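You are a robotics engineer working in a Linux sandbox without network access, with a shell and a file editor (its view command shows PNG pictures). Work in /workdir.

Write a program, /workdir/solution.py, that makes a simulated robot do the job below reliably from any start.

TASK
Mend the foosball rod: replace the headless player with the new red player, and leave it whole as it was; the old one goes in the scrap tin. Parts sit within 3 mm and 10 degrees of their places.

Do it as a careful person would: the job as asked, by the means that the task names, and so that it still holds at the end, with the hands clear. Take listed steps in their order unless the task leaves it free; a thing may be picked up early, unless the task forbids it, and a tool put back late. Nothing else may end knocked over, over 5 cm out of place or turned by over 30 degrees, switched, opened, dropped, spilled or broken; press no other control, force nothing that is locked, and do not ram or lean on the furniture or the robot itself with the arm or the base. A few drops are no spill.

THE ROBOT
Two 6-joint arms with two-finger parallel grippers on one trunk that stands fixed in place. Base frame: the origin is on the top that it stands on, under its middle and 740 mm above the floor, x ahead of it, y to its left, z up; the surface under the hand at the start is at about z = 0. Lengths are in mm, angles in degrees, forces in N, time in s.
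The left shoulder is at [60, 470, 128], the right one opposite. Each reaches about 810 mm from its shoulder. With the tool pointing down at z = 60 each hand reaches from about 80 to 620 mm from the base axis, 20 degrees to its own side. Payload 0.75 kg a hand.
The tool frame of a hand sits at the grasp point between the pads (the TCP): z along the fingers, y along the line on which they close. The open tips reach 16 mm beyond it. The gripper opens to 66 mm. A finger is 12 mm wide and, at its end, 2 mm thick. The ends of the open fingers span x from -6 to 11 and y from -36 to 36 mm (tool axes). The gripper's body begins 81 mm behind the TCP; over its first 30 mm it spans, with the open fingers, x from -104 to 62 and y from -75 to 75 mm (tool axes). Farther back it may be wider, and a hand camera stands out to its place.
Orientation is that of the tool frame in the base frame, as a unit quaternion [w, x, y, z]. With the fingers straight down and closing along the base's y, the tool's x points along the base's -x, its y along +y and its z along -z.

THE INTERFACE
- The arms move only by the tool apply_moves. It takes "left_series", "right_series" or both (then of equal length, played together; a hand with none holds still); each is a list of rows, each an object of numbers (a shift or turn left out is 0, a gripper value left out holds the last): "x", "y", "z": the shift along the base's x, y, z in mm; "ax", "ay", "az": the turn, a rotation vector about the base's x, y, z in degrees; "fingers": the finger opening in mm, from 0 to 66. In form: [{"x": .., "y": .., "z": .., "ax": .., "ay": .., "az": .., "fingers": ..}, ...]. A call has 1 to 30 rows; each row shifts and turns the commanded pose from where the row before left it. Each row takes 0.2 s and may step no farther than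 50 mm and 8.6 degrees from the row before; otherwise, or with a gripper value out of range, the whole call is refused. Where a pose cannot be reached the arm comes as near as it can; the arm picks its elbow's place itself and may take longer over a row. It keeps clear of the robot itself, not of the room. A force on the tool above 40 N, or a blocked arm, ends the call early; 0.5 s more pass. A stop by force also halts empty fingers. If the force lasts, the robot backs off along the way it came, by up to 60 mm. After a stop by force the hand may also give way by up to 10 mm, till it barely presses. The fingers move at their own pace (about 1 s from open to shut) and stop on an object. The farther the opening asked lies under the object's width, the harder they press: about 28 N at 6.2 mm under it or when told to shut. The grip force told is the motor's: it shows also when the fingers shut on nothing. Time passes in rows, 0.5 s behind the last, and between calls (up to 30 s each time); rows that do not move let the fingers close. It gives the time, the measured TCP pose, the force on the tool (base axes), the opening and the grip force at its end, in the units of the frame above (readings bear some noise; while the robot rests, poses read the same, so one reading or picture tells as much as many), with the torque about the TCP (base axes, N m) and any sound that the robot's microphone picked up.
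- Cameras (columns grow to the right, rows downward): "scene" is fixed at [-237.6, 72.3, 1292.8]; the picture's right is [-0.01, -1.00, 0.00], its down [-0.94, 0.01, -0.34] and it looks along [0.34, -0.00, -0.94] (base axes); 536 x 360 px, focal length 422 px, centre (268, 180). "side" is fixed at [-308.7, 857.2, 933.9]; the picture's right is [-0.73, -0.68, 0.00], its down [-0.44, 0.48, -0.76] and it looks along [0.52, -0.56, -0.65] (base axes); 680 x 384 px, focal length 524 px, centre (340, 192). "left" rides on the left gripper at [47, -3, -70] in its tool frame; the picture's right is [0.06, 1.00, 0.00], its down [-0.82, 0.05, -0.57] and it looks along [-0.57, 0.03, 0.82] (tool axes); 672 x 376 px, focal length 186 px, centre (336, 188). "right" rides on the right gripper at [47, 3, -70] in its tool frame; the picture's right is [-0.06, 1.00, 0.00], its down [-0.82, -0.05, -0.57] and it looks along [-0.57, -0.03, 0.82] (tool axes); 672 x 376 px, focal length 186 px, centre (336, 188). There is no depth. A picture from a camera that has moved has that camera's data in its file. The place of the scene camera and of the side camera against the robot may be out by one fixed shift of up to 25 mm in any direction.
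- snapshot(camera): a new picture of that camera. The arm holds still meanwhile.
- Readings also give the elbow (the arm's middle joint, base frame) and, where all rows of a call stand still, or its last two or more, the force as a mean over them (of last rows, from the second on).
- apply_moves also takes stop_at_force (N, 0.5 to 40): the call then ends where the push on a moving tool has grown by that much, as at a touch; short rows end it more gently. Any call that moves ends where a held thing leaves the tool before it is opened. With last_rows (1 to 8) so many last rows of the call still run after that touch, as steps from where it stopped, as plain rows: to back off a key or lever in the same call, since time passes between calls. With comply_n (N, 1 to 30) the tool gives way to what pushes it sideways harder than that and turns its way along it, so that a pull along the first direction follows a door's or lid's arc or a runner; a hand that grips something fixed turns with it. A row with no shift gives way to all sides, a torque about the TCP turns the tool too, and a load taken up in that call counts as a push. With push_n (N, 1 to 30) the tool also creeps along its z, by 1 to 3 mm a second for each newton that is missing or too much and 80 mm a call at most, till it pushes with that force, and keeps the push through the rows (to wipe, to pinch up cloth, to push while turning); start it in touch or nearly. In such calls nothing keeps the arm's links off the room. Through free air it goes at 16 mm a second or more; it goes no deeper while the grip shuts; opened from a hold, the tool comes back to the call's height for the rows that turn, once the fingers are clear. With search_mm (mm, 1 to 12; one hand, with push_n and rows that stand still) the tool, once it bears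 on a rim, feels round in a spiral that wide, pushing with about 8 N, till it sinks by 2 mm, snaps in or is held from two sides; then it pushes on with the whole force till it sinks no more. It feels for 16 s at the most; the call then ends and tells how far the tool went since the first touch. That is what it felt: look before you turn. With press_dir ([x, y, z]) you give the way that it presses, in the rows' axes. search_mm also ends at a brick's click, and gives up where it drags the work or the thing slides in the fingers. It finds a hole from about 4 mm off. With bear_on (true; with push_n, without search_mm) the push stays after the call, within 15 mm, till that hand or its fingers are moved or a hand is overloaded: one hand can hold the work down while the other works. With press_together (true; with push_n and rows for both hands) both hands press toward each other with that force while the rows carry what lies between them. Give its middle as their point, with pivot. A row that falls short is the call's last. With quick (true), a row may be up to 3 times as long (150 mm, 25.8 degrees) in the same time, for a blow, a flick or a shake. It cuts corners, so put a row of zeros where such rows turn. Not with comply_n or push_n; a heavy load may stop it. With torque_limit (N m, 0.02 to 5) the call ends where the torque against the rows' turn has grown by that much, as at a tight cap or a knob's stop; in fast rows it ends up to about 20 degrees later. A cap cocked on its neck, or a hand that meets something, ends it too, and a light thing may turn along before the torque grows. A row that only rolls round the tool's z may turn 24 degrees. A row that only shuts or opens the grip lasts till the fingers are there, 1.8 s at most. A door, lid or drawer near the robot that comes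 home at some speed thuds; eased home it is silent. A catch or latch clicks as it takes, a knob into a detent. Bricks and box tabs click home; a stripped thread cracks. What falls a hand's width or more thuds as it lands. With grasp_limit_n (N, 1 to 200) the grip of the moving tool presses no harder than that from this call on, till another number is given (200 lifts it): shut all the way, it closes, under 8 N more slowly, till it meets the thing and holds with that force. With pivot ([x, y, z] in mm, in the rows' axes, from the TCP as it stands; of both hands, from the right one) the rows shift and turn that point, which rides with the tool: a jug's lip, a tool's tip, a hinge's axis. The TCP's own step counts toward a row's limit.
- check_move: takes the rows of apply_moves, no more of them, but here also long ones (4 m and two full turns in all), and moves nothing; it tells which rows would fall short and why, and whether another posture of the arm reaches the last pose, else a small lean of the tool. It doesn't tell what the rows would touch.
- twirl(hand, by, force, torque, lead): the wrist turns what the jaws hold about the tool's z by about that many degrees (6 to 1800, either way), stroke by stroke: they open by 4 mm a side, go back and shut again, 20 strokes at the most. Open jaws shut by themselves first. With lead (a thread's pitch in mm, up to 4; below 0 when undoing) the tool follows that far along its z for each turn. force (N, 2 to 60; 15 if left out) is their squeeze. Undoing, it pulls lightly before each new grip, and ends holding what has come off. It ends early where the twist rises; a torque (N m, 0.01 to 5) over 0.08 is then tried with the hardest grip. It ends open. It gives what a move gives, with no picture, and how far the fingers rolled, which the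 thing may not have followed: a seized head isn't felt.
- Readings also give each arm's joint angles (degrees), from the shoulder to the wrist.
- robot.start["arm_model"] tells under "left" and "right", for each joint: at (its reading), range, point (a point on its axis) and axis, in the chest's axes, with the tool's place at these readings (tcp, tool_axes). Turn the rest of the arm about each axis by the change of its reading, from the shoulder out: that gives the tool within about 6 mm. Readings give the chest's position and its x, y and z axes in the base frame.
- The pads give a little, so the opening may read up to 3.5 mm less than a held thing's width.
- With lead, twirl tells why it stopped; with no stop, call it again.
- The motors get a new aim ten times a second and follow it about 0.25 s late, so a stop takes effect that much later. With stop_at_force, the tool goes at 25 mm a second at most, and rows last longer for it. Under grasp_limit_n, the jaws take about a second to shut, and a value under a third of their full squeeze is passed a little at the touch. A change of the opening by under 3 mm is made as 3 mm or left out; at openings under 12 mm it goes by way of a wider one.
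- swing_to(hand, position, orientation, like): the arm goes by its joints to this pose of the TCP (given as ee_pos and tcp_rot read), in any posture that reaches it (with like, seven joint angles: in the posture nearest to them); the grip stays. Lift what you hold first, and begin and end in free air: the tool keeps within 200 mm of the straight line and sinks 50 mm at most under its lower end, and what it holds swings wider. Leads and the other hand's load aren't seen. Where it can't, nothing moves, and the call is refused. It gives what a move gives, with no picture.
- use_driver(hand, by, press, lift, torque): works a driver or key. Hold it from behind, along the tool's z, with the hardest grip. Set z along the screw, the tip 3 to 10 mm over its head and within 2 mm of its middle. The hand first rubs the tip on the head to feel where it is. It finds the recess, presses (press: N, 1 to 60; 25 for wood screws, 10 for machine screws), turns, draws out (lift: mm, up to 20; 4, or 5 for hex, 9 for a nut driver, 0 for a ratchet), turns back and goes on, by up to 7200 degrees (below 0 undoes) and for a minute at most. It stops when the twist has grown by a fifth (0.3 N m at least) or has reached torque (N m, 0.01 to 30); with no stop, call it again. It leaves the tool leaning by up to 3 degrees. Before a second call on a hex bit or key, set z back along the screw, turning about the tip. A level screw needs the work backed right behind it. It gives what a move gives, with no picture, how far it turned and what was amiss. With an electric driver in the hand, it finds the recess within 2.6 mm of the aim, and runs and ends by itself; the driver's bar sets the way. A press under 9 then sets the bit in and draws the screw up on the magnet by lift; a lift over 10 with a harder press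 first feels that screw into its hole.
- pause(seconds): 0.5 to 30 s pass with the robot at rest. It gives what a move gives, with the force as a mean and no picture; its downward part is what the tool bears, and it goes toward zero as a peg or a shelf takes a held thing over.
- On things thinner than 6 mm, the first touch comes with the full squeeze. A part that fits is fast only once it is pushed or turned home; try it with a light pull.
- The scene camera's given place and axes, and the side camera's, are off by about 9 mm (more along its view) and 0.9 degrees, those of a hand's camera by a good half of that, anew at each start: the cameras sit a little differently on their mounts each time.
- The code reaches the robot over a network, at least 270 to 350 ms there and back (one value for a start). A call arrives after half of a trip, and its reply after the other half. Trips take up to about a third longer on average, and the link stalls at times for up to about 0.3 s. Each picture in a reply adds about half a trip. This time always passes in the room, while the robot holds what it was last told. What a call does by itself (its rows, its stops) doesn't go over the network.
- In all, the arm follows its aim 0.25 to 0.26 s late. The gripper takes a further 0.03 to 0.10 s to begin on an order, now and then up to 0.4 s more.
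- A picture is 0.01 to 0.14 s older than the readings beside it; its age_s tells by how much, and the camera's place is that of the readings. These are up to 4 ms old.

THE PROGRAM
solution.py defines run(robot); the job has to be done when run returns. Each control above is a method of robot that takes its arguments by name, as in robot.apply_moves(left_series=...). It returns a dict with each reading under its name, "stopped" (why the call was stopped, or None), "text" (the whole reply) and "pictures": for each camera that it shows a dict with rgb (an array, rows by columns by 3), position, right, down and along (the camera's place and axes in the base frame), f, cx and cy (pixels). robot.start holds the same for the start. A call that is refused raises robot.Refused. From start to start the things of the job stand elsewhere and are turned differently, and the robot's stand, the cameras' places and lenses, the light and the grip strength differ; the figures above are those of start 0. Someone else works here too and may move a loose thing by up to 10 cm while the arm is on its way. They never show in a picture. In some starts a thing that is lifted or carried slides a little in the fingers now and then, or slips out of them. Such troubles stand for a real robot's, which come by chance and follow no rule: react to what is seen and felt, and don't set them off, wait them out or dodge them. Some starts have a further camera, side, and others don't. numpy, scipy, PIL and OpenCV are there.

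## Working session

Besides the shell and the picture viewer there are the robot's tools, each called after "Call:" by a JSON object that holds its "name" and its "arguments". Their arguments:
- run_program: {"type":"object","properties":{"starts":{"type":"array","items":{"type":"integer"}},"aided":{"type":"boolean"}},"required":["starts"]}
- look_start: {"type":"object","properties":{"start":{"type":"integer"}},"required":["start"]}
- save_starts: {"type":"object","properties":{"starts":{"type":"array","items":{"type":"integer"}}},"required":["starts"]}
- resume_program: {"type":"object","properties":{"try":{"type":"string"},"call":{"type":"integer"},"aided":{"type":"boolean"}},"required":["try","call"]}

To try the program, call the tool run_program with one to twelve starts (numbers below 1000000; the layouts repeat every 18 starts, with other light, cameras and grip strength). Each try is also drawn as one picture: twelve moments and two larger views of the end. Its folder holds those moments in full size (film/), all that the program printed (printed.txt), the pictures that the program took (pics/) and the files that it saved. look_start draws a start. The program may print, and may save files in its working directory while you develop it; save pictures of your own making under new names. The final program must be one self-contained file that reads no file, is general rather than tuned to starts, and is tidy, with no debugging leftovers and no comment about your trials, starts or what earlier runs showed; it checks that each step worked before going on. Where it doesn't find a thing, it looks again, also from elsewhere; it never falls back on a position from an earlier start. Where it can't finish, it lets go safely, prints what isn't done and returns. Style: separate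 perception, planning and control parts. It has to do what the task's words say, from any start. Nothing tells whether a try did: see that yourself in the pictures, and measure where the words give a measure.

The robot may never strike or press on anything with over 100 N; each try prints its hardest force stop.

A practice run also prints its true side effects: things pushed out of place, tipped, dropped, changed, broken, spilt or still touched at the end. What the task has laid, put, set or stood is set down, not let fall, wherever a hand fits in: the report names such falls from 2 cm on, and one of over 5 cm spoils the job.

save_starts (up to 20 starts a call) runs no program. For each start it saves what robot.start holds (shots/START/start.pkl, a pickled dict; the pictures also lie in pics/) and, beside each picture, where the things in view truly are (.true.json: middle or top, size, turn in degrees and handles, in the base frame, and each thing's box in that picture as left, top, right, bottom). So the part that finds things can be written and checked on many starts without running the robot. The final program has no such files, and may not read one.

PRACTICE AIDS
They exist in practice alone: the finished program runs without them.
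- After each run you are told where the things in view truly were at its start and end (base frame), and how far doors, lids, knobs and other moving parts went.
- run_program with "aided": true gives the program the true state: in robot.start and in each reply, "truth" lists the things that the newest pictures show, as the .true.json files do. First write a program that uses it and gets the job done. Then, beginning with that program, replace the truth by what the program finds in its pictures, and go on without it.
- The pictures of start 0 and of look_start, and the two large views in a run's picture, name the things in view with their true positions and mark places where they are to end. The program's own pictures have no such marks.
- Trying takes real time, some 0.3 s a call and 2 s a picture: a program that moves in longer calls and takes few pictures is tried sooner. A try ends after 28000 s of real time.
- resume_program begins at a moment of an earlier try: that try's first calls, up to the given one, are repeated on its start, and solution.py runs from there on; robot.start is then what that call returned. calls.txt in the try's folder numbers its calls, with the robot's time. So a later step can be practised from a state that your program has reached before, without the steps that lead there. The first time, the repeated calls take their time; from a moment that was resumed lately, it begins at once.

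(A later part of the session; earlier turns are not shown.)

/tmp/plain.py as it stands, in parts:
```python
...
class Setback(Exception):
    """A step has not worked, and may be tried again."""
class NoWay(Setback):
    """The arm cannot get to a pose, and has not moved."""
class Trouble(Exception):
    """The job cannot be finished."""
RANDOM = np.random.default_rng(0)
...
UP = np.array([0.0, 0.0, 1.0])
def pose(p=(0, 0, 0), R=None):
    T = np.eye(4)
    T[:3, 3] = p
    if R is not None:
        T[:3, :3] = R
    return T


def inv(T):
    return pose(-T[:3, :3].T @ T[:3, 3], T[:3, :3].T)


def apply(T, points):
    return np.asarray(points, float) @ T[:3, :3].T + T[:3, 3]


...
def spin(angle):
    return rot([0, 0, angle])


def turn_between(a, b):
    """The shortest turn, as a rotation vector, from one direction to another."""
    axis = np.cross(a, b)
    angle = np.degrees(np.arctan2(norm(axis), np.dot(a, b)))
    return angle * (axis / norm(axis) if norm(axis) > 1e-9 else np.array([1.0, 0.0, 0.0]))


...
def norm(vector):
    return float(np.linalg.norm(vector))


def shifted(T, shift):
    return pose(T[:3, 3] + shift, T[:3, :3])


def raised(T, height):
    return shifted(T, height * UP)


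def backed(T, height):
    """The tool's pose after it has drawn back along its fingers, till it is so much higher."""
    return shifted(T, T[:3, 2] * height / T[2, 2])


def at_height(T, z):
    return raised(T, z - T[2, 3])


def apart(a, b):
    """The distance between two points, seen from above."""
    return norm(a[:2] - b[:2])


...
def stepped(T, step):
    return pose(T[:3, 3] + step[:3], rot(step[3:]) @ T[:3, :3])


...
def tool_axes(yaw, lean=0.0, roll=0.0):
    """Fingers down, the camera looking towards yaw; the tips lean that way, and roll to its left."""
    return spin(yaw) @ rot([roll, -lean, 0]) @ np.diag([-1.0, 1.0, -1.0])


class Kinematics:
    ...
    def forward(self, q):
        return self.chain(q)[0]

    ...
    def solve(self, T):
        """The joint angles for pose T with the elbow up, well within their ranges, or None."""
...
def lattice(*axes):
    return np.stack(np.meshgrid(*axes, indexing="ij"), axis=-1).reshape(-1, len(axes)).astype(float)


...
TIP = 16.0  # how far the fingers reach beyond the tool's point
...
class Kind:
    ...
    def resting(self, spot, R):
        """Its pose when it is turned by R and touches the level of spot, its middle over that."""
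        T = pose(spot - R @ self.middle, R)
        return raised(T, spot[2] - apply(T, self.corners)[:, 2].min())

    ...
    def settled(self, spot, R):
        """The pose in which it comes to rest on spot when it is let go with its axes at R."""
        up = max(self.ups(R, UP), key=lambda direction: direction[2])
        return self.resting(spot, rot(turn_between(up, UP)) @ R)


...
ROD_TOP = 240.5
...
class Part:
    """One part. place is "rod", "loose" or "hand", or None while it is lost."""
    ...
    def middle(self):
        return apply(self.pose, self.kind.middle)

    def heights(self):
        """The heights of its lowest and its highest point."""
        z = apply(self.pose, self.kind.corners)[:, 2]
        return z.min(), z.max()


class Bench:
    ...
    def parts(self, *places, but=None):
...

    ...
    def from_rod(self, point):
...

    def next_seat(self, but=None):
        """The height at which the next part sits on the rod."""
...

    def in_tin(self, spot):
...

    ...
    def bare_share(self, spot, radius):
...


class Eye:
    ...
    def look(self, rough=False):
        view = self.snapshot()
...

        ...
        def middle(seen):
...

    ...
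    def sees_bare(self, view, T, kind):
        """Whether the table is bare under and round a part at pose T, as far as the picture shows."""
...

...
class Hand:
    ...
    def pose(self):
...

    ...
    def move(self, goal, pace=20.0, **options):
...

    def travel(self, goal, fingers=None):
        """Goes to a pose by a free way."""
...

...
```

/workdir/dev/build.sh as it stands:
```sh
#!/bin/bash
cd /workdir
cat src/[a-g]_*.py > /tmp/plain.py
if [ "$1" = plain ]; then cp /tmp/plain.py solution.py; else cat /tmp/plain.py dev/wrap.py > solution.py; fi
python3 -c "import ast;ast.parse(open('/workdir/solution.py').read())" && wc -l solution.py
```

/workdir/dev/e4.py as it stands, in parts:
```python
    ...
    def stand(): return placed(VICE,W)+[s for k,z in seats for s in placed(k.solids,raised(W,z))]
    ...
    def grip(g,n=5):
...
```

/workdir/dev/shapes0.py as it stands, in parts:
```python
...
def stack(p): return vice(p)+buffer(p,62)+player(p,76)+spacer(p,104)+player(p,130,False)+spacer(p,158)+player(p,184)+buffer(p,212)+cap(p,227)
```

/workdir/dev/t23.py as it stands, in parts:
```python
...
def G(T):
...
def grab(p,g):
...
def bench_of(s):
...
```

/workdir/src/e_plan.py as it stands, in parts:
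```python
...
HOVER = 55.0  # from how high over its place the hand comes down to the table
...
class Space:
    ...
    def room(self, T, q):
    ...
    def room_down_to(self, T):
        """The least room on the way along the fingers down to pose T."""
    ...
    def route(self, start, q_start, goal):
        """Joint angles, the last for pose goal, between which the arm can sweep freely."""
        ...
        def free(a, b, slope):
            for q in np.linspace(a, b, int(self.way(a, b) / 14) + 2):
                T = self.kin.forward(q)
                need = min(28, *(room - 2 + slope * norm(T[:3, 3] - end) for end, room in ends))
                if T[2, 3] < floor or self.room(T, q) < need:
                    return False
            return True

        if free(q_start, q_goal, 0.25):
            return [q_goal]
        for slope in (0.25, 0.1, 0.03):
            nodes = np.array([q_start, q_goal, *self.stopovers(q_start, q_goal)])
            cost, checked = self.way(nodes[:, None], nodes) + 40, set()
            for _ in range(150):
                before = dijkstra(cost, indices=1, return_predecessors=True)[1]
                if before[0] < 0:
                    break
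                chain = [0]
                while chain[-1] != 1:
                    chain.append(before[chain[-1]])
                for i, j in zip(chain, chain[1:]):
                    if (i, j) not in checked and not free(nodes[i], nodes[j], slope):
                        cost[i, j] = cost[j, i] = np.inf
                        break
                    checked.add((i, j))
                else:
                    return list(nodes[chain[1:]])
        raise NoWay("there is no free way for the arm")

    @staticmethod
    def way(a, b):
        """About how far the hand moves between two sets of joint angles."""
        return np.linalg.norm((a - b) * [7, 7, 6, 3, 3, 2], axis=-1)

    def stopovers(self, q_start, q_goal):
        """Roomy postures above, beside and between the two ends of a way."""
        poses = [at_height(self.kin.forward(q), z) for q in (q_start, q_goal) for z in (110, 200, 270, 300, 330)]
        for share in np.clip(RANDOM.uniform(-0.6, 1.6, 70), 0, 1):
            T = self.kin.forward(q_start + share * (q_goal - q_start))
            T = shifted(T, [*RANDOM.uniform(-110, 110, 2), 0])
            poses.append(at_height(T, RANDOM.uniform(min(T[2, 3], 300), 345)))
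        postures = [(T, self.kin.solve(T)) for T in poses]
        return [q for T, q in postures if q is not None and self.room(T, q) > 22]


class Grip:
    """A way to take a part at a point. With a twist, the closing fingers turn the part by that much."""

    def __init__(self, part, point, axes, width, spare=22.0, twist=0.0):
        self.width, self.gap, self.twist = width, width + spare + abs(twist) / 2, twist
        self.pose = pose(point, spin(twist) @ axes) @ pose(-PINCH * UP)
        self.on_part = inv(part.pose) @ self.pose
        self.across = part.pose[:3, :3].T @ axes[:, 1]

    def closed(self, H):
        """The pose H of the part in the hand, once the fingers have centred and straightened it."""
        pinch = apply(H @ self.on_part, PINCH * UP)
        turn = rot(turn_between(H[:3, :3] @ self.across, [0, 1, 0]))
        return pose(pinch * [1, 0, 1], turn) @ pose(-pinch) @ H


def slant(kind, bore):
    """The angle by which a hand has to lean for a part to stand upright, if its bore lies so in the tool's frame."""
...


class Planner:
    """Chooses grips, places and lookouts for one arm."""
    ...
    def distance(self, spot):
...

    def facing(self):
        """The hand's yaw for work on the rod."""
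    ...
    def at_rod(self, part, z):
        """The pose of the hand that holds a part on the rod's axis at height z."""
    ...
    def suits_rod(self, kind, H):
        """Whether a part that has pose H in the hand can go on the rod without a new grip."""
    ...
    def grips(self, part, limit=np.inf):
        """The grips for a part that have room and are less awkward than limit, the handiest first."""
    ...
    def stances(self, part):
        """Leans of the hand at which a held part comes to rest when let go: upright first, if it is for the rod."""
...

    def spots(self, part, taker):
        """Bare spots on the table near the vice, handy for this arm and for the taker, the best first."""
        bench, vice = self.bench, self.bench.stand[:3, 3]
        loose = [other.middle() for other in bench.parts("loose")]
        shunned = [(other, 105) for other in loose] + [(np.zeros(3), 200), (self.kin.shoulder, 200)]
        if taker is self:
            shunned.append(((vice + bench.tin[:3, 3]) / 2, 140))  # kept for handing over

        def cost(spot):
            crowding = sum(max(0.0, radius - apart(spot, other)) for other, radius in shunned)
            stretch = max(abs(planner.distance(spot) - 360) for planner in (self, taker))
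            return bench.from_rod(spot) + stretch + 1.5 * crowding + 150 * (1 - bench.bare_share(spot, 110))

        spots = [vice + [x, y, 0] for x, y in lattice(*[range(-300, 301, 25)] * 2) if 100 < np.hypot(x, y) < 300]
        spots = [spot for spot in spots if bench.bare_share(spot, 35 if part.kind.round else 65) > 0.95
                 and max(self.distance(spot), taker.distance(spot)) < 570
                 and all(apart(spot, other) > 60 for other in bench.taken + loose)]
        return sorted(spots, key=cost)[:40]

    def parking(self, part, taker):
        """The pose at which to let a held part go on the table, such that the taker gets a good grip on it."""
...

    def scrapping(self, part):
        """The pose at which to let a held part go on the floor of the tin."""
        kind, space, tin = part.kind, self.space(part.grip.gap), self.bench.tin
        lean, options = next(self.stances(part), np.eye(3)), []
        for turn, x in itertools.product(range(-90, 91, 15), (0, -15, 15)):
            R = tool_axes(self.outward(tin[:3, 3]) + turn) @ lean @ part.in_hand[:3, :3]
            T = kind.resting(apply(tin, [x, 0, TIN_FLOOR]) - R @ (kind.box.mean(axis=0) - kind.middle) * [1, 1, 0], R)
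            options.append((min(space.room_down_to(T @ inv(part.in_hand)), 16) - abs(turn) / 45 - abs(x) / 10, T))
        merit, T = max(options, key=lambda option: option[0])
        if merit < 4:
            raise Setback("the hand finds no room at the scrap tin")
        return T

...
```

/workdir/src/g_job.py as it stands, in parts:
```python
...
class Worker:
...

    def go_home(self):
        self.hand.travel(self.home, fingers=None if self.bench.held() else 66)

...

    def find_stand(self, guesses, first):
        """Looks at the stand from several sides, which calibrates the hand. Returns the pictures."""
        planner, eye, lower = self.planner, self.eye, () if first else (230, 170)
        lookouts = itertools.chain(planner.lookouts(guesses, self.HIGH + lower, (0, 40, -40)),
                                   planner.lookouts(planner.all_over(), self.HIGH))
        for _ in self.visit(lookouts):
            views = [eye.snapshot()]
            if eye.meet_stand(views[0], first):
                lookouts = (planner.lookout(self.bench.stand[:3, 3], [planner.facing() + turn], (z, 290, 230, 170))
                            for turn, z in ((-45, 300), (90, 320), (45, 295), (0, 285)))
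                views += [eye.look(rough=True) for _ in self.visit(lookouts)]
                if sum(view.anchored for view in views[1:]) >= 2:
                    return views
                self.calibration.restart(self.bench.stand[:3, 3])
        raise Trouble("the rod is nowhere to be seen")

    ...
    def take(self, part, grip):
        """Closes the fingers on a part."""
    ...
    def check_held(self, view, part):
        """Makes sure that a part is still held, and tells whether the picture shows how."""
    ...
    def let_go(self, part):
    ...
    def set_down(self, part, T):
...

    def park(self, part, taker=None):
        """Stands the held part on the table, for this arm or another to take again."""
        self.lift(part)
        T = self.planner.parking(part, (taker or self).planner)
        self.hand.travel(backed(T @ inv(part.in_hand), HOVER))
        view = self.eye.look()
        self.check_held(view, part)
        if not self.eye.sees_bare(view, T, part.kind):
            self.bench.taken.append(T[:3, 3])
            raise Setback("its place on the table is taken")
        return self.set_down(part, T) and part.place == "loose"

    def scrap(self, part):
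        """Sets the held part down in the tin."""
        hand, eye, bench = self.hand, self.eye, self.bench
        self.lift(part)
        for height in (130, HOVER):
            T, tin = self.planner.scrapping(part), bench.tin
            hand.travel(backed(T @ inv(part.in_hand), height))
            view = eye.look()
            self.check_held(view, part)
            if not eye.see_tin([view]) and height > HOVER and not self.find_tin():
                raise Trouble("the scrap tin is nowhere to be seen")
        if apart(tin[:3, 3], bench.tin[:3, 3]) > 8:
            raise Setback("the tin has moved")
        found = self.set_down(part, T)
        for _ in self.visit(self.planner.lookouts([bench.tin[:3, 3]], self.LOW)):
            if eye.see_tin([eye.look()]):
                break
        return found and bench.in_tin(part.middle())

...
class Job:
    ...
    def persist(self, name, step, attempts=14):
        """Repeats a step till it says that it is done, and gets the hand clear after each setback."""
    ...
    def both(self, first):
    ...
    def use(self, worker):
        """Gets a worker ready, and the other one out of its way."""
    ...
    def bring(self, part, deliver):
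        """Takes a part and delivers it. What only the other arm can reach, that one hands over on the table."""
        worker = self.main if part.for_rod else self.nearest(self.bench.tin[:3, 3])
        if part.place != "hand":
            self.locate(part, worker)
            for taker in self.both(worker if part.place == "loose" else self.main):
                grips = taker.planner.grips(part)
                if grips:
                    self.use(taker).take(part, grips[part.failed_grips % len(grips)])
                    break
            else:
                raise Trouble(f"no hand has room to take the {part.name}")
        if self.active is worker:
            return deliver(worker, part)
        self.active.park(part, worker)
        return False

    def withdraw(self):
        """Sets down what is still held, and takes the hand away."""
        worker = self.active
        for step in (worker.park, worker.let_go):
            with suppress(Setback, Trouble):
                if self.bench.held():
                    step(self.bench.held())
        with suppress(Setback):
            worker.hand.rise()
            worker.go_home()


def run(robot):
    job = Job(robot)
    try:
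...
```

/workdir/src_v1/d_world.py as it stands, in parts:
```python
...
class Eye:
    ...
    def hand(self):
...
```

```bash
cd /workdir; cat dev/wrap.py dev/spies.py dev/replay.py dev/t23.py dev/t24.py; cat dev/load.py dev/vis.py; ls runs | tail -20
```

```text
# ---- DEV WRAPPER ----
import pickle as _pickle, time as _time, traceback as _tb
np.set_printoptions(precision=1, suppress=True, linewidth=200)
_LOG, _TR = [], []
_STATE = {"t": 0.0, "n": 0}


def _trace(*a):
    line = f"[{_STATE['n']:3d} {_STATE['t']:6.1f} c{_time.process_time():5.0f}] " + " ".join(str(x) for x in a)
    _TR.append(line)
    if _STATE.get("echo"):
        print(line)
    else:
        with open("trace.txt", "a") as f:
            f.write(line + "\n")


def _P(T):
    return f"{T[:3, 3]} yaw {heading(T[:3, 0]):.1f} tilt {np.degrees(np.arccos(np.clip(abs(T[2, 2]), 0, 1))):.1f}"


class _Recorder:
    def __init__(self, robot):
        self._r, self.start, self.Refused = robot, robot.start, robot.Refused
        _LOG.append(("start", {}, robot.start))

    def __getattr__(self, name):
        def call(**k):
            try:
                reply = getattr(self._r, name)(**k)
            except self.Refused as e:
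                _LOG.append((name, k, {"refused": str(e)}))
                _trace("REFUSED", name, e)
                raise
            _LOG.append((name, k, reply))
            _STATE["n"] += 1
            _STATE["t"] = reply.get("time_s", _STATE["t"])
            _STATE["truth"] = reply.get("truth", _STATE.get("truth"))
            if reply.get("stopped"):
                _trace("STOPPED", reply["text"][:400])
            for line in reply.get("text", "").splitlines():
                if any(w in line.lower() for w in ("sound", "heard", "thud", "click", "slid", "slip")):
                    _trace("TEXT", line[:200])
            return reply
        return call


def _spy(cls, name, before=None, after=None):
    inner = getattr(cls, name)

    def outer(self, *a, **k):
        if before:
            _trace(f"{name}>", before(self, *a, **k))
        try:
            r = inner(self, *a, **k)
        except (Setback, Trouble) as e:
            _trace(f"{name}! {type(e).__name__}", e)
            raise
        if after:
            _trace(f"{name}<", after(self, r, *a, **k))
        return r
    setattr(cls, name, outer)


exec(open("/workdir/dev/spies.py").read())
_plain_run = run


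def run(robot):
    try:
        _plain_run(robot if _STATE.get("echo") else _Recorder(robot))
    except Exception:
        print(_tb.format_exc()[-1500:])
    finally:
        if not _STATE.get("echo"):
            _pickle.dump(_LOG, open("log.pkl", "wb"))
            _pickle.dump(_VIS, open("vis.pkl", "wb"))
            print("robot time", _STATE["t"], "calls", _STATE["n"], "cpu", round(_time.process_time()))
for _n in ("take", "park", "scrap", "fit", "find", "examine", "press_home", "thread"):
    _spy(Worker, _n, lambda s, part, *a, **k: f"==== {s.arm.side} {part.name} {part.place} {_P(part.pose)}" + (f" grip {_G(a[0].pose)} gap {a[0].gap:.0f}" if a and isinstance(a[0], Grip) else ""))
_spy(Worker, "recover", lambda s: f"==== {s.arm.side}")
_spy(Worker, "find_stand", lambda s, *a, **k: f"==== {s.arm.side}", lambda s, r, *a, **k: f"mountq {s.eye.mount_quality:.2f}")
def _G(T):
    yaw = wrap(heading(T[:3, 1]) - 90)
    z = spin(-yaw) @ T[:3, 2]
    return f"{T[:3, 3]} y{yaw:.0f} l{np.degrees(np.arctan2(z[0], -z[2])):.0f} r{np.degrees(np.arcsin(z[1])):.0f}"
_spy(Job, "survey", None, lambda s, r: f"stand {_P(s.bench.stand)} tin {_P(s.bench.tin)} new {_P(s.bench.new.pose)}")
_spy(Hand, "move", None, lambda s, r, goal, *a, **k: f"goal {goal[:3,3]} miss {s.miss(goal)} rot {step_between(goal, s.pose())[3:]} F {s.arm.force} gap {s.arm.gap:.1f}")
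_spy(Hand, "travel", None, lambda s, r, goal, *a, **k: f"goal {_G(goal)} miss {s.miss(goal)} rot {step_between(goal, s.pose())[3:]} F {s.arm.force} gap {s.arm.gap:.1f}")
_spy(Hand, "fingers", None, lambda s, r, gap, *a, **k: f"{gap} -> {s.arm.gap:.1f} at {s.pose()[:3,3]} F {s.arm.force}")
_spy(Hand, "press", None, lambda s, r, top, *a, **k: f"miss {s.miss(top)} aim-pose {s.arm.aim[:3,3]-s.arm.pose[:3,3]} F {s.arm.force} sounds {s.arm.sounds}")
_spy(Eye, "see_held", None, lambda s, r, view, part, *a, **k: f"{r} in_hand {part.in_hand[:3,3]} slant {slant(part.kind, part.in_hand[:3,2]):.1f} pose {_P(part.pose)} {_STATE.get('seen')}")
for _n in ("see_on_rod", "see_in_place", "see_anywhere"):
    _spy(Eye, _n, None, lambda s, r, view, part, *a, **k: f"{r} {_P(part.pose)} {_STATE.get('seen')}")
_spy(Eye, "sees_bare", None, lambda s, r, *a, **k: f"{r}")
_spy(Eye, "meet_stand", None, lambda s, r, *a, **k: f"{r} {_STATE.get('seen')}")
_spy(Eye, "hints", None, lambda s, r, *a, **k: f"{r}")
_spy(Eye, "see_tin", None, lambda s, r, *a, **k: f"{r} {_P(s.bench.tin) if r else ''} {_STATE.get('seen')}")
_anchor = Eye.anchor
def _anchor2(s, view, rough):
    before = view.hand
    _STATE["fit"] = None
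    r = _anchor(s, view, rough)
    if _STATE["fit"]:
        _trace("anchor<", r, step_between(before, view.hand), _STATE["fit"])
    return r
Eye.anchor = _anchor2
_sinit = Sighting.__init__
def _sinit2(s, *a, **k):
    _sinit(s, *a, **k)
    _STATE["seen"] = f"q {s.quality:.2f} sc {s.score:.2f} body {s.body:.2f} shown {s.shown:.2f}"
Sighting.__init__ = _sinit2
_finit = Fit.__init__
def _finit2(s, *a, **k):
    _finit(s, *a, **k)
    _STATE["fit"] = f"q {s.quality:.2f} n {s.count}"
Fit.__init__ = _finit2
_VIS = []
def _keep(name):
    inner = getattr(Eye, name)
    def outer(s, view, part=None, *a, **k):
        v = view[-1] if isinstance(view, list) else view
        rec = dict(n=_STATE["n"], what=name, side=s.arm.side, cam=v.pose.copy(), hand=v.hand.copy(), gap=v.reading[2],
                   stand=s.bench.stand.copy(), tin=s.bench.tin, anchored=v.anchored, name=None,
                   parts=[(p.name, p.place, p.pose.copy()) for p in [*s.bench.stack, s.bench.new]])
        if part is not None:
            rec.update(name=part.name, before=part.pose.copy(), in_hand=None if part.in_hand is None else part.in_hand.copy())
        r = inner(s, view, part, *a, **k) if part is not None else inner(s, view)
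        rec.update(ok=r, after=part.pose.copy() if part is not None else s.bench.tin)
        _VIS.append(rec)
        return r
    setattr(Eye, name, outer)
for _n in ("see_held", "see_on_rod", "see_in_place", "see_anywhere", "see_tin"):
    _keep(_n)
import os as _os
if _os.path.exists("/workdir/dev/extra.py") and not _STATE.get("noextra"):
    exec(open("/workdir/dev/extra.py").read())
"""python3 dev/replay.py RUN : replays the logged replies through the current source; writes RUN/vis.pkl and prints the trace"""
import sys,glob,pickle,os
run_dir=sys.argv[1]
src=''.join(open(f).read() for f in sorted(glob.glob('/workdir/src/[a-g]_*.py')))
exec(compile(src+open('/workdir/dev/wrap.py').read(),'prog','exec'))
_STATE['echo']=True
LOG=pickle.load(open(run_dir+'/log.pkl','rb'))
class Done(BaseException): pass
class Fake:
    class Refused(Exception): pass
    start=LOG[0][2]
    def __getattr__(s,name):
        def call(**k):
            _STATE['n']+=1
            if _STATE['n']>=len(LOG): raise Done('log ended')
            n,kk,r=LOG[_STATE['n']]
            if n!=name: raise Done(f'diverged at {_STATE["n"]}: {name} vs {n}')
            _STATE['t']=r.get('time_s',_STATE['t'])
            return r
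        return call
try: run(Fake())
except Done as e: print(e)
if len(sys.argv)>2: pickle.dump(_VIS,open(run_dir+'/vis.pkl','wb'))
exec(open('/workdir/dev/load.py').read())
st=start(0);kins=[Kinematics(st['arm_model'][s],pose(st['chest position'])) for s in ('left','right')]
def G(T):
    yaw = wrap(heading(T[:3, 1]) - 90); z = spin(-yaw) @ T[:3, 2]
    return "(%d %d %d y%d l%d r%d)"%(*T[:3,3],yaw,np.degrees(np.arctan2(z[0], -z[2])),np.degrees(np.arcsin(z[1])))
def grab(p,g):
    H=g.closed(inv(g.pose)@p.pose)
    if p.kind.reversible and H[2,2]>0: H=H@pose(p.kind.height*UP,rot([180,0,0]))
    p.grip,p.in_hand,p.place=g,H,'hand'
def bench_of(s):
    cap,new,tin=truth(s)
    b=Bench(pose([*cap['centre'][:2],0],spin(-90)));b.tin=pose([*tin['top'][:2],0],spin(-90));b.bare[:]=True
    b.new.pose=pose([*new['centre'][:2],0],spin(new['yaw']))@pose([12,0,0]);b.new.place='loose'
    for c,r in (((0,0),70),(tin['top'][:2],100),(new['centre'][:2],45),(cap['centre'][:2],80)):
        b.bare.ravel()[np.linalg.norm(b.cells[:,:2]-c,axis=1)<r]=False
    return b,new
if __name__=='__main__':
  for s in map(int,sys.argv[1:]):
    t=time.time(); b,new=bench_of(s)
    L,R=[Planner(k,b) for k in kins];line='%2d '%s
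    for p in b.stack[:2:-1]:
        g=L.grips(p)[0];grab(p,g);T=L.parking(p,L if p.for_rod else R)
        a=raised(g.pose,ROD_TOP+22-p.pose[2,3]);r=L.space(20).route(a,L.kin.solve(a),backed(T@inv(p.in_hand),55))
        p.pose=T;p.place='loose';line+='(%d %d)%d '%(*(T[:2,3]-b.stand[:2,3]),len(r))
    line+='\n   R looks '+' '.join(G(T) if T is not None else '-' for T in [next(R.lookouts([b.stand[:3,3]],(320,290,230,170)))]+[R.lookout(b.stand[:3,3],[R.facing()+t],(z,290,230,170)) for t,z in ((-45,300),(90,320),(45,295),(0,285))])
    g=R.grips(p)[0];grab(p,g);T=R.scrapping(p);line+='\n   R grip '+G(g.pose)+' scrap '+G(T@inv(p.in_hand))+' room %d'%R.space(40).room_down_to(T@inv(p.in_hand))
    p.place='loose';p.pose=T
    gs=L.grips(b.new);line+=' new yaw %d '%new['yaw']+' '.join(G(g.pose)+'r%d c%d'%(L.space(g.gap,but=b.new).room_down_to(g.pose),L.awkwardness(b.new,g)) for g in gs[:2])
    print(line,'%.1fs'%(time.time()-t),flush=True)
"""toppled parts: plan the regrasp chain"""
__name__='x'
exec(open('/workdir/dev/t23.py').read())
rng=np.random.default_rng(int(sys.argv[1]))
for trial in range(int(sys.argv[2])):
    s=rng.integers(18);b,new=bench_of(s);L,R=[Planner(k,b) for k in kins]
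    i=rng.integers(3,8);p=b.stack[i]
    for q in b.stack[i:]: q.place=None
    while True:
        spot=b.stand[:3,3]+[*rng.uniform(-220,220,2),0]
        if b.bare_share(spot,35)>.99: break
    k=rng.integers(1,len(p.kind.rests));p.pose=p.kind.resting(spot,spin(rng.uniform(0,360))@p.kind.rests[k]);p.place='loose'
    line=f'{s:2d} {p.name:16s} rest{k} d{b.from_rod(spot):.0f} ';t=time.time()
    for n in range(5):
        w=L if p.for_rod else R
        for tk in (w,R if w is L else L):
            gs=tk.grips(p)
            if gs: break
        if not gs: line+=f' NOGRIP {p.middle()}';break
        grab(p,gs[0]);line+=' '+'LR'[tk is R]+G(gs[0].pose)[G(gs[0].pose).index('y'):-1]+' sl%d'%slant(p.kind,p.in_hand[:3,2])
        if tk is w and (not p.for_rod or L.suits_rod(p.kind,p.in_hand)):
            if not p.for_rod: T=R.scrapping(p);line+=' scrap '+G(T@inv(p.in_hand))
            line+=' OK';break
        try: T=tk.parking(p,w)
        except Trouble as e: line+=' NOPARK';break
        H=T@inv(p.in_hand);line+=' ->'+G(H)[G(H).index('y'):-1]+' tilt%d f%.1f|'%(np.degrees(np.arccos(np.clip(T[2,2],-1,1))),lowest_finger(H,p.grip.gap))
        p.pose=p.kind.settled(apply(T,p.kind.middle)*[1,1,0],T[:3,:3]);p.place='loose'
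    print(line,'%.1fs'%(time.time()-t),flush=True)
import sys,glob,time
sys.path.insert(0,'/workdir/dev')
from mont import mont
from truth import truth
for f in sorted(glob.glob('/workdir/src/[a-y]_*.py'))+['/workdir/dev/dbg.py']:
    exec(compile(open(f).read(),f,'exec'))
def start(s): return pickle.load(open(f'/workdir/shots/{s}/start.pkl','rb'))
def readpose(st,side='left'): return pose(st[side+'_ee_pos'],Rotation.from_quat(np.roll(st[side+'_tcp_rot'],-1)).as_matrix())
exec(open('/workdir/dev/load.py').read())
KINDS={n:k for n,k,_ in STACK}; KINDS['new player']=PLAYER
def load_run(d):
    return pickle.load(open(d+'/log.pkl','rb')),pickle.load(open(d+'/vis.pkl','rb'))
class _Arm: pass
def scene(L,rec):
    """view, eye (with bench), part"""
    side=rec.get('side','left')
    v=View(L[rec['n']][2]['pictures'][side]); v.pose=rec['cam']; v.hand=rec['hand']; v.anchored=rec['anchored']
    v.fingers=placed(fingers_at(rec['gap']),v.hand)
    b=Bench(rec['stand']); b.tin=rec['tin']; part=None
    for p,(n,pl,T) in zip([*b.stack,b.new],rec['parts']):
        p.place={'table':'loose','tin':'loose'}.get(pl,pl); p.pose=T
        if n==rec['name']: part=p; p.in_hand=rec['in_hand']
    e=Eye.__new__(Eye); e.bench=b; e.arm=_Arm(); e.arm.gap=rec['gap']
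    return v,e,part
002_start7
003_start10
003_start2
004_start2
005_start2
006_start7
007_start7
010_start2
010_start7
011_start7
012_start0
012_start11
012_start16
012_start3
013_start3
014_start3
015_start3
015_start7
016_start3
016_start7
```

```bash
cd /workdir; grep -E "====|!|TEXT|STOPPED" runs/016_start3/trace.txt | cut -c1-200 | head -70; cat runs/016_start3/printed.txt | head -30
```

```text
[  0    0.0 c    4] find_stand> ==== left
[ 10   26.2 c   15] examine> ==== left new player loose [261.   59.   -0.6] yaw -51.1 tilt 0.0
[ 12   37.9 c   17] take> ==== left end cap rod [133.3  94.2 227. ] yaw -90.6 tilt 0.0 grip [133.3  94.2 249. ] y-91 l0 r0 gap 43
[ 18   49.3 c   18] park> ==== left end cap hand [133.3  93.9 227. ] yaw -90.4 tilt 0.1
[ 19   52.0 c   18] TEXT heard: pop
[ 29   70.6 c   20] take> ==== left upper buffer rod [133.3  94.2 212. ] yaw -90.6 tilt 0.0 grip [133.3  94.2 232.5] y-91 l0 r0 gap 47
[ 35   83.4 c   21] park> ==== left upper buffer hand [133.1  95.  212.9] yaw -91.1 tilt 0.1
[ 45  103.2 c   24] take> ==== left top player rod [133.3  94.2 184. ] yaw -90.6 tilt 0.0 grip [133.3  94.2 213. ] y-91 l0 r0 gap 41
[ 52  116.2 c   26] park> ==== left top player hand [133.4  94.5 183.7] yaw -90.5 tilt 0.5
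[ 62  133.9 c   27] take> ==== left upper spacer rod [133.3  94.2 158. ] yaw -90.6 tilt 0.0 grip [133.3  94.2 182. ] y-91 l0 r0 gap 40
[ 68  145.9 c   28] park> ==== left upper spacer hand [134.2  93.4 156. ] yaw -91.0 tilt 0.1
[ 79  166.4 c   30] take> ==== left headless player rod [133.3  94.2 130. ] yaw -90.6 tilt 0.0 grip [133.3  94.2 161.5] y-91 l0 r0 gap 41
[ 85  178.1 c   31] park> ==== left headless player hand [134.1  94.3 130.1] yaw -90.8 tilt 0.2
[ 97  207.9 c   33] find_stand> ==== right
[107  231.4 c   35] take> ==== right headless player loose [237.4  -4.1   0.3] yaw 149.0 tilt 0.0 grip [237.4  -4.1  28.3] y149 l0 r0 gap 41
[115  243.5 c   36] scrap> ==== right headless player hand [237.2  -7.   -0.4] yaw 149.6 tilt 0.4
[132  272.8 c   38] take> ==== left new player loose [260.6  58.9  -0.4] yaw -51.2 tilt 0.0 grip [260.6  58.9  28.6] y-51 l0 r0 gap 41
[140  285.2 c   39] fit> ==== left new player hand [259.9  58.9  -0.2] yaw -51.1 tilt 0.7
[142  288.0 c   39] thread> ==== left new player hand [263.5  57.8  56.8] yaw -50.9 tilt 1.1
[143  291.6 c   40] STOPPED time_s: 291.6
[143  291.6 c   40] TEXT heard: thud, thud
[143  291.6 c   40] travel! Setback the arm stopped: stopped in row 6 (left hand): the held thing left the tool; the commanded pose is now the measured one
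[143  291.6 c   40] thread! Setback the arm stopped: stopped in row 6 (left hand): the held thing left the tool; the commanded pose is now the measured one
[143  291.6 c   40] fit! Setback the arm stopped: stopped in row 6 (left hand): the held thing left the tool; the commanded pose is now the measured one
[143  291.6 c   40] recover> ==== left
[145  295.0 c   40] find> ==== left new player None [212.   88.8 244.1] yaw -58.3 tilt 1.5
[147  296.7 c   41] examine> ==== left new player loose [187.5 -25.7  -0.3] yaw -47.0 tilt 0.0
[149  301.6 c   42] take> ==== left new player loose [187.8 -25.4  -0.8] yaw -46.5 tilt 0.0 grip [190.6 -26.8  27.8] y-27 l-15 r-0 gap 51
[158  315.0 c   43] fit> ==== left new player hand [189.2 -25.5   0.3] yaw -26.0 tilt 0.5
[160  317.8 c   43] park> ==== left new player hand [202.3 -34.3  53.9] yaw -25.9 tilt 0.4
[161  317.8 c   46] travel! NoWay there is no free way for the arm
[161  317.8 c   46] park! NoWay there is no free way for the arm
[161  317.8 c   46] fit! NoWay there is no free way for the arm
[161  317.8 c   46] recover> ==== left
[162  323.5 c   46] fit> ==== left new player hand [202.4 -34.3  54. ] yaw -26.0 tilt 0.3
[163  323.5 c   46] park> ==== left new player hand [202.8 -34.8  54.2] yaw -25.9 tilt 0.2
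[164  323.5 c   49] travel! NoWay there is no free way for the arm
[164  323.5 c   49] park! NoWay there is no free way for the arm
[164  323.5 c   49] fit! NoWay there is no free way for the arm
[164  323.5 c   49] recover> ==== left
[165  328.9 c   49] fit> ==== left new player hand [202.8 -34.8  54.2] yaw -25.9 tilt 0.2
[166  328.9 c   49] park> ==== left new player hand [203.1 -35.   54.1] yaw -25.9 tilt 0.2
[167  328.9 c   52] travel! NoWay there is no free way for the arm
[167  328.9 c   52] park! NoWay there is no free way for the arm
[167  328.9 c   52] fit! NoWay there is no free way for the arm
[167  328.9 c   52] recover> ==== left
[168  334.4 c   52] fit> ==== left new player hand [203.1 -35.   54.1] yaw -25.9 tilt 0.2
[169  334.4 c   52] park> ==== left new player hand [203.3 -35.1  53.8] yaw -26.0 tilt 0.1
[170  334.4 c   55] travel! NoWay there is no free way for the arm
[170  334.4 c   55] park! NoWay there is no free way for the arm
[170  334.4 c   55] fit! NoWay there is no free way for the arm
[170  334.4 c   55] recover> ==== left
[171  339.1 c   55] fit> ==== left new player hand [203.3 -35.1  53.8] yaw -26.0 tilt 0.1
[172  339.1 c   55] park> ==== left new player hand [203.3 -35.   53.6] yaw -26.0 tilt 0.2
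[173  339.1 c   58] travel! NoWay there is no free way for the arm
[173  339.1 c   58] park! NoWay there is no free way for the arm
[173  339.1 c   58] fit! NoWay there is no free way for the arm
[173  339.1 c   58] recover> ==== left
[174  344.4 c   58] fit> ==== left new player hand [203.3 -35.1  53.5] yaw -26.0 tilt 0.2
[175  344.4 c   58] park> ==== left new player hand [203.4 -35.   53.1] yaw -26.0 tilt 0.2
[176  344.4 c   61] travel! NoWay there is no free way for the arm
[176  344.4 c   61] park! NoWay there is no free way for the arm
[176  344.4 c   61] fit! NoWay there is no free way for the arm
[176  344.4 c   61] recover> ==== left
[177  349.7 c   61] fit> ==== left new player hand [203.4 -35.   53.1] yaw -26.0 tilt 0.2
[178  349.7 c   61] park> ==== left new player hand [203.6 -34.8  52.5] yaw -26.0 tilt 0.2
[179  349.7 c   65] travel! NoWay there is no free way for the arm
[179  349.7 c   65] park! NoWay there is no free way for the arm
[179  349.7 c   65] fit! NoWay there is no free way for the arm
[179  349.7 c   65] recover> ==== left
Trying again to put the new player on, as the arm stopped: stopped in row 6 (left hand): the held thing left the tool; the commanded pose is now the measured one.
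Trying again to put the new player on, as there is no free way for the arm.
Trying again to put the new player on, as there is no free way for the arm.
Trying again to put the new player on, as there is no free way for the arm.
Trying again to put the new player on, as there is no free way for the arm.
Trying again to put the new player on, as there is no free way for the arm.
Trying again to put the new player on, as there is no free way for the arm.
Trying again to put the new player on, as there is no free way for the arm.
Trying again to put the new player on, as there is no free way for the arm.
Trying again to put the new player on, as there is no free way for the arm.
Trying again to put the new player on, as there is no free way for the arm.
Trying again to put the new player on, as there is no free way for the arm.
Trying again to put the new player on, as there is no free way for the arm.
Trying again to put the new player on, as there is no free way for the arm.
Stopped, as the tries to put the new player on keep failing. Not done: put the new player on; put the upper spacer on; put the top player on; put the upper buffer on; put the end cap on; press the cap home; check the rod.
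robot time 398.0 calls 200 cpu 86
```

```bash
cd /workdir; ls runs/016_start7 runs/016_start7/film | head -40; grep -E "====|!|TEXT|STOPPED|press<" runs/016_start7/trace.txt | cut -c1-200
```

```text
runs/016_start7:
calls.txt
film
film.png
log.pkl
pics
printed.txt
solution.py
trace.txt
vis.pkl

runs/016_start7/film:
00_0s.png
01_29s.png
02_55s.png
03_81s.png
04_112s.png
05_147s.png
06_177s.png
07_223s.png
08_278s.png
09_344s.png
10_408s.png
11_488s.png
[  0    0.0 c    7] find_stand> ==== left
[ 10   28.6 c   21] examine> ==== left new player loose [490.8 291.5  -1.2] yaw 1.0 tilt 0.0
[ 12   43.6 c   22] take> ==== left end cap rod [240.2 200.3 227. ] yaw -90.4 tilt 0.0 grip [240.2 200.3 249. ] y-90 l0 r0 gap 43
[ 18   55.0 c   24] park> ==== left end cap hand [240.3 200.2 227.1] yaw -90.9 tilt 0.6
[ 19   57.7 c   24] TEXT heard: pop
[ 29   74.9 c   25] take> ==== left upper buffer rod [240.2 200.3 212. ] yaw -90.4 tilt 0.0 grip [240.2 200.3 232.5] y-90 l0 r0 gap 47
[ 35   86.8 c   27] park> ==== left upper buffer hand [239.8 200.8 211.9] yaw -90.9 tilt 0.2
[ 45  106.8 c   29] take> ==== left top player rod [240.2 200.3 184. ] yaw -90.4 tilt 0.0 grip [240.2 200.3 213. ] y-90 l0 r0 gap 41
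[ 51  118.3 c   30] park> ==== left top player hand [240.2 200.4 183.4] yaw -90.4 tilt 0.7
[ 62  138.1 c   32] take> ==== left upper spacer rod [240.2 200.3 158. ] yaw -90.4 tilt 0.0 grip [240.2 200.3 182. ] y-90 l0 r0 gap 40
[ 68  149.1 c   33] park> ==== left upper spacer hand [239.4 199.2 155.4] yaw -90.2 tilt 0.4
[ 78  168.0 c   34] take> ==== left headless player rod [240.2 200.3 130. ] yaw -90.4 tilt 0.0 grip [240.2 200.3 161.5] y-90 l0 r0 gap 41
[ 85  180.6 c   36] park> ==== left headless player hand [240.6 200.8 130.8] yaw -90.2 tilt 0.5
[ 96  206.3 c   37] find_stand> ==== right
[104  222.7 c   39] take> ==== right headless player loose [189.2  48.3   1.1] yaw -90.1 tilt 0.0 grip [189.2  48.3  29.1] y90 l0 r0 gap 41
[113  234.7 c   40] scrap> ==== right headless player hand [191.5  47.5  -2.1] yaw -90.1 tilt 0.5
[130  263.6 c   42] take> ==== left new player loose [488.2 292.8  -1. ] yaw 0.6 tilt 0.0 grip [488.2 292.8  28. ] y1 l0 r0 gap 41
[138  274.7 c   42] fit> ==== left new player hand [490.  294.1  -0.8] yaw 1.4 tilt 0.4
[140  277.3 c   43] thread> ==== left new player hand [489.1 291.8  57. ] yaw 1.2 tilt 0.1
[155  303.6 c   44] take> ==== left upper spacer loose [366.4 148.4   0.5] yaw -90.4 tilt 0.0 grip [366.4 148.4  24.5] y-60 l0 r0 gap 40
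[163  315.8 c   45] fit> ==== left upper spacer hand [366.6 148.8   1.1] yaw -90.2 tilt 0.0
[165  318.5 c   45] thread> ==== left upper spacer hand [367.4 149.   57. ] yaw -90.2 tilt 0.3
[181  344.3 c   46] take> ==== left top player loose [390.8 351.2  -0.2] yaw -90.5 tilt 0.0 grip [390.8 351.2  28.8] y-90 l0 r0 gap 41
[189  356.1 c   47] fit> ==== left top player hand [388.4 352.1   0.1] yaw -91.2 tilt 0.3
[191  358.8 c   47] thread> ==== left top player hand [386.1 352.   55.6] yaw -91.6 tilt 0.6
[207  383.9 c   49] take> ==== left upper buffer loose [138.6 151.7   0. ] yaw -150.8 tilt 0.0 grip [138.6 151.7  20.5] y-90 l0 r0 gap 47
[216  399.5 c   50] fit> ==== left upper buffer hand [139.2 154.5   2.5] yaw -150.6 tilt 0.3
[218  402.2 c   50] thread> ==== left upper buffer hand [137.5 154.5  55.6] yaw -150.8 tilt 0.5
[233  426.6 c   52] take> ==== left end cap loose [339.  251.2  -1. ] yaw -30.7 tilt 0.0 grip [339.  251.2  21. ] y-30 l0 r0 gap 43
[242  440.6 c   53] fit> ==== left end cap hand [339.7 249.8  -4. ] yaw -31.1 tilt 0.2
[244  443.2 c   53] thread> ==== left end cap hand [337.1 251.1  57.5] yaw -30.9 tilt 0.6
[259  465.9 c   54] press_home> ==== left end cap rod [240.2 199.9 228.2] yaw -90.4 tilt 0.0
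[269  479.9 c   55] TEXT heard: snap
[269  479.9 c   55] press< miss [-1.1  1.2 -1.2] aim-pose [ 2.3 -1.4 -9.9] F [ 4.2 -5.8 22. ] sounds snap
```

```bash
cd /workdir; cat > dev/t25.py <<'EOF'
"""routes: random loose parts (upright or toppled) with the others parked; plan the whole regrasp chain with routes"""
__name__='x'
exec(open('/workdir/dev/t23.py').read())
import copy
rng=np.random.default_rng(int(sys.argv[1]))
cache={}
def parked(s):
    if s not in cache:
        b,new=bench_of(s);L,R=[Planner(k,b) for k in kins]
        for p in b.stack[:3:-1]:
            g=L.grips(p)[0];grab(p,g);p.pose=next(L.parkings(p,L,b.stand[:3,3]));p.place='loose'
        cache[s]=[p.pose for p in b.stack]
    b,new=bench_of(s)
    for p,T in zip(b.stack[4:],cache[s][4:]): p.pose,p.place=T,'loose'
    b.stack[3].place=None
    return b,new
stats=dict(n=0,noway=0,nogrip=0,nopark=0,ok=0,routes=0,tmax=0)
def go(pl,gap,a,T):
    t=time.time();stats['routes']+=1
    try: r=pl.space(gap).route(a,pl.kin.solve(a),T)
    except NoWay as e: r=None;stats['noway']+=1
    t=time.time()-t;stats['tmax']=max(stats['tmax'],t)
    return ' [%s %.1fs]'%('NOWAY '+G(a)+'>'+G(T) if r is None else len(r),t),r
for trial in range(int(sys.argv[2])):
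    s=rng.integers(18);b,new=parked(s);L,R=[Planner(k,b) for k in kins]
    p=[*b.stack,b.new][rng.integers(3,9)];p.place=None
    while True:
        spot=b.stand[:3,3]+[*rng.uniform(-220,220,2),0]
        if b.bare_share(spot,35)>.99 and all(apart(spot,o.middle())>60 for o in b.parts('loose')): break
    k=rng.integers(0,len(p.kind.rests));p.pose=p.kind.resting(spot,spin(rng.uniform(0,360))@p.kind.rests[k]);p.place='loose'
    line=f'{s:2d} {p.name:16s} rest{k} at {(spot-b.stand[:3,3])[:2].round()} ';t=time.time();stats['n']+=1
    at={pl:pose(pl.kin.shoulder+[230,0,195],tool_axes(0)) for pl in (L,R)}
    for n in range(6):
        w=L if p.for_rod else R
        for tk in (w,R if w is L else L):
            gs=tk.grips(p)
            if gs: break
        if not gs: line+=f' NOGRIP {p.middle()}';stats['nogrip']+=1;break
        g=gs[0];H=backed(g.pose,HOVER-apply(g.pose,TIP*UP)[2])
        txt,r=go(tk,g.gap,at[tk],H);line+=txt
        grab(p,g);line+=' '+'LR'[tk is R]+G(g.pose)[G(g.pose).index('y'):-1]+' sl%d'%slant(p.kind,p.in_hand[:3,2])
        H=backed(g.pose,HOVER)
        if tk is w and (not p.for_rod or L.suits_rod(p.kind,p.in_hand)):
            T=L.at_rod(p,ROD_TOP+24) if p.for_rod else backed(R.scrapping(p)@inv(p.in_hand),130)
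            line+=go(tk,g.width,H,T)[0]+' OK';stats['ok']+=1;break
        for T in itertools.islice(tk.parkings(p,w,H[:3,3]),5):
            H2=backed(T@inv(p.in_hand),HOVER);txt,r=go(tk,g.width,H,H2);line+=txt
            if r: break
        else: line+=' NOPARK';stats['nopark']+=1;break
        line+=' ->'+G(H2);at[tk]=H2
        p.pose=p.kind.settled(apply(T,p.kind.middle)*[1,1,0],T[:3,:3]);p.place='loose'
    if 'NO' in line or 'OK' not in line or len(sys.argv)>3: print(line,'%.1fs'%(time.time()-t),flush=True)
print(stats)
EOF
python3 - <<'EOF'
import re
p='/workdir/src/e_plan.py'
s=open(p).read()
old=s[s.index("        if free(q_start, q_goal, 0.25):"):s.index("class Grip:")]
new='''        if free(q_start, q_goal, 0.25):
            return [q_goal]
        nodes = np.array([q_start, q_goal])
        for spread, slope in ((110, 0.25), (220, 0.25), (160, 0.1), (300, 0.03)):
            nodes = np.array([*nodes, *self.stopovers(q_start, q_goal, spread)])
            chain = self.shortest(nodes, partial(free, slope=slope))
            if chain:
                return list(nodes[chain[1:]])
        raise NoWay("there is no free way for the arm")

    def shortest(self, nodes, free):
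        """The shortest chain of free sweeps from the first of these postures to the second, or None."""
        cost, checked = self.way(nodes[:, None], nodes) + 40, set()
        for _ in range(4 * len(nodes)):
            before = dijkstra(cost, indices=1, return_predecessors=True)[1]
            if before[0] < 0:
                break
            chain = [0]
            while chain[-1] != 1:
                chain.append(before[chain[-1]])
            for i, j in zip(chain, chain[1:]):
                if (i, j) not in checked and not free(nodes[i], nodes[j]):
                    cost[i, j] = cost[j, i] = np.inf
                    break
                checked.add((i, j))
            else:
                return chain
        return None

    @staticmethod
    def way(a, b):
        """About how far the hand moves between two sets of joint angles."""
        return np.linalg.norm((a - b) * [7, 7, 6, 3, 3, 2], axis=-1)

    def stopovers(self, q_start, q_goal, spread):
        """Roomy postures above, beside and between the two ends of a way."""
        poses = [at_height(self.kin.forward(q), z) for q in (q_start, q_goal) for z in RANDOM.uniform(100, 330, 5)]
        for share in np.clip(RANDOM.uniform(-0.6, 1.6, 70), 0, 1):
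            T = self.kin.forward(q_start + share * (q_goal - q_start))
            rise = (345 - T[2, 3]) * RANDOM.uniform() ** (spread / 110)
            straighten = turn_between(T[:3, 2], -UP) * RANDOM.uniform()
            poses.append(stepped(T, np.r_[RANDOM.uniform(-spread, spread, 2), rise, straighten]))
        postures = [(T, self.kin.solve(T)) for T in poses]
        return [q for T, q in postures if q is not None and self.room(T, q) > 22]


'''
s=s.replace(old,new)
old=s[s.index("    def spots(self, part, taker):"):s.index("    def scrapping(self, part):")]
new='''    def spots(self, part, taker, near):
        """Bare spots on the table near the vice and near a point, handy for this arm and the taker, the best first."""
        bench, vice = self.bench, self.bench.stand[:3, 3]
        loose = [other.middle() for other in bench.parts("loose")]
        shunned = [(other, 105) for other in loose] + [(np.zeros(3), 200), (self.kin.shoulder, 200)]
        if taker is self:
            shunned.append(((vice + bench.tin[:3, 3]) / 2, 140))  # kept for handing over

        def cost(spot):
            crowding = sum(max(0.0, radius - apart(spot, other)) for other, radius in shunned) + max(0.0, -spot[0])
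            stretch = max(abs(planner.distance(spot) - 360) for planner in (self, taker))
            way = (bench.from_rod(spot) + apart(spot, near)) / 2
            return way + stretch + 1.5 * crowding + 150 * (1 - bench.bare_share(spot, 110))

        spots = [vice + [x, y, 0] for x, y in lattice(*[range(-300, 301, 25)] * 2) if 100 < np.hypot(x, y) < 300]
        spots = [spot for spot in spots if bench.bare_share(spot, 35 if part.kind.round else 65) > 0.95
                 and max(self.distance(spot), taker.distance(spot)) < 570
                 and all(apart(spot, other) > 60 for other in bench.taken + loose)]
        return sorted(spots, key=cost)[:40]

    def parkings(self, part, taker, near):
        """Poses at which to let a held part go on the table, such that the taker gets a good grip on it."""
        kind, space, spots, tried = part.kind, self.space(part.grip.gap), self.spots(part, taker, near), []
        turns = sorted(range(-150, 181, 30), key=abs)
        for lean in self.stances(part):
            for (least, limit), spot, turn in itertools.product(((24, 3), (12, 9), (8, np.inf)), spots, turns):
                R = tool_axes(self.facing() + turn) @ lean @ part.in_hand[:3, :3]
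                T, lying = kind.resting(spot, R), part.for_rod and R[2, 2] < 0.7
                if (all(apart(spot, other) > 60 for other in tried) and space.room_down_to(T @ inv(part.in_hand)) > least
                        and taker.grips(Part(part.name, kind, kind.settled(spot, R), "loose"), limit + 22 * lying)):
                    tried.append(spot)
                    yield T

'''
s=s.replace(old,new)
open(p,'w').write(s)
p='/workdir/dev/t23.py'
s=open(p).read()
s=s.replace("T=L.parking(p,L if p.for_rod else R)","T=next(L.parkings(p,L if p.for_rod else R,b.stand[:3,3]))")
open(p,'w').write(s)
EOF
export OMP_NUM_THREADS=1 OPENBLAS_NUM_THREADS=1; timeout 550 python3 dev/t25.py 1 60
```

```text
 6 upper spacer     rest1 at [-184.  156.]  NOGRIP [ 55.88 356.3    9.  ] 0.0s
 1 end cap          rest0 at [-134.  218.]  NOGRIP [106.37 418.3   11.05] 0.2s
 8 upper spacer     rest1 at [152. 193.]  NOGRIP [391.81 393.05   9.  ] 0.0s
10 upper buffer     rest0 at [-211. -184.]  [NOWAY (290 470 323 y0 l0 r0)>(-116 -57 66 y-29 l42 r0) 43.1s] Ly-29 l42 r0 sl42 [2 0.2s] ->(14 232 72 y-89 l42 r0) [1 0.0s] Ly-89 l0 r0 sl0 [2 0.3s] OK 44.3s
 8 top player       rest0 at [-184.  188.]  NOGRIP [ 56.1  387.79  14.  ] 0.1s
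 8 new player       rest0 at [-191.  204.]  NOGRIP [ 48.85 404.36  14.  ] 0.1s
14 new player       rest1 at [-127. -159.]  [2 0.2s] Ly0 l0 r12 sl77 [NOWAY (136 26 76 y0 l0 r12)>(-36 157 79 y120 l0 r-49) 11.1s] [2 0.8s] ->(13 207 79 y120 l0 r-49) [2 0.2s] Ly120 l0 r0 sl0 [2 0.4s] OK 15.2s
11 top player       rest0 at [-166.  205.]  NOGRIP [ 73.91 404.96  14.  ] 0.1s
{'n': 60, 'noway': 2, 'nogrip': 6, 'nopark': 0, 'ok': 54, 'routes': 185, 'tmax': 43.10848307609558}
```

```bash
cd /workdir; python3 - <<'EOF'
p='/workdir/src/g_job.py'
s=open(p).read()
def rep(a,b,new):
    global s
    i=s.index(a); j=s.index(b,i)
    s=s[:i]+new+s[j:]
rep("    def go_home(self):","    def find_stand(self",'''    def reach(self, goal):
        """Goes to a pose if there is a way, and tells whether there is. Empty fingers open."""
        try:
            self.hand.travel(goal, fingers=None if self.bench.held() else 66)
        except NoWay:
            return False
        return True

    def go_home(self):
        if not any(self.reach(shifted(self.home, shift)) for shift in ([0, 0, 0], [-40, -60, 0], [-40, 60, 0])):
            raise Setback("the arm finds no way home")

    # ---- Looking for things

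    def visit(self, lookouts):
        """Stops at each of these lookouts that the arm can get to."""
        return (lookout for lookout in lookouts if lookout is not None and self.reach(lookout))

''')
rep("        T = self.planner.parking(part","    def scrap(self",'''        for T in itertools.islice(self.planner.parkings(part, (taker or self).planner, part.middle()), 8):
            if self.reach(backed(T @ inv(part.in_hand), HOVER)):
                view = self.eye.look()
                self.check_held(view, part)
                if self.eye.sees_bare(view, T, part.kind):
                    return self.set_down(part, T) and part.place == "loose"
                self.bench.taken.append(T[:3, 3])
        raise Trouble(f"there is no room on the table for the {part.name}")

''')
rep("            for taker in self.both(worker if part.place","        if self.active is worker:",'''            takers = self.both(worker if part.place == "loose" else self.main)
            options = ((taker, grip) for taker in takers for grip in taker.planner.grips(part)[:4])
            options = list(itertools.islice(options, part.failed_grips + 1))
            if not options:
                if not part.for_rod and self.bench.in_tin(part.middle()):
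                    return True
                raise Trouble(f"no hand has room to take the {part.name}")
            taker, grip = options[part.failed_grips % len(options)]
            self.use(taker).take(part, grip)
''')
rep("    def withdraw(self):","def run(robot):",'''    def withdraw(self):
        """Sets down what is still held, and takes the hand away."""
        worker, held = self.active, self.bench.held
        with suppress(Trouble):
            self.persist("set the held part down", lambda: not held() or worker.park(held()), attempts=3)
        with suppress(Setback):
            if held():
                worker.lower(held())
        with suppress(Setback):
            worker.hand.rise()
            worker.go_home()


''')
rep("    def park(self, part","    def park(self, part",'''    def lower(self, part):
        """Lets the held part go on whatever lies right under it."""
        over_rod = self.bench.from_rod(part.middle()) < 20
        ground = self.bench.next_seat() if over_rod else self.bench.ground(part.middle())[2]
        with suppress(Setback):
            goal = self.planner.over_rod(raised(self.hand.pose(), ground - part.heights()[0]))
            self.hand.move(goal, 5, stop_at_force=12)
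        self.let_go(part)

''')
open(p,'w').write(s)
EOF
dev/build.sh
```

```text
2027 solution.py
```

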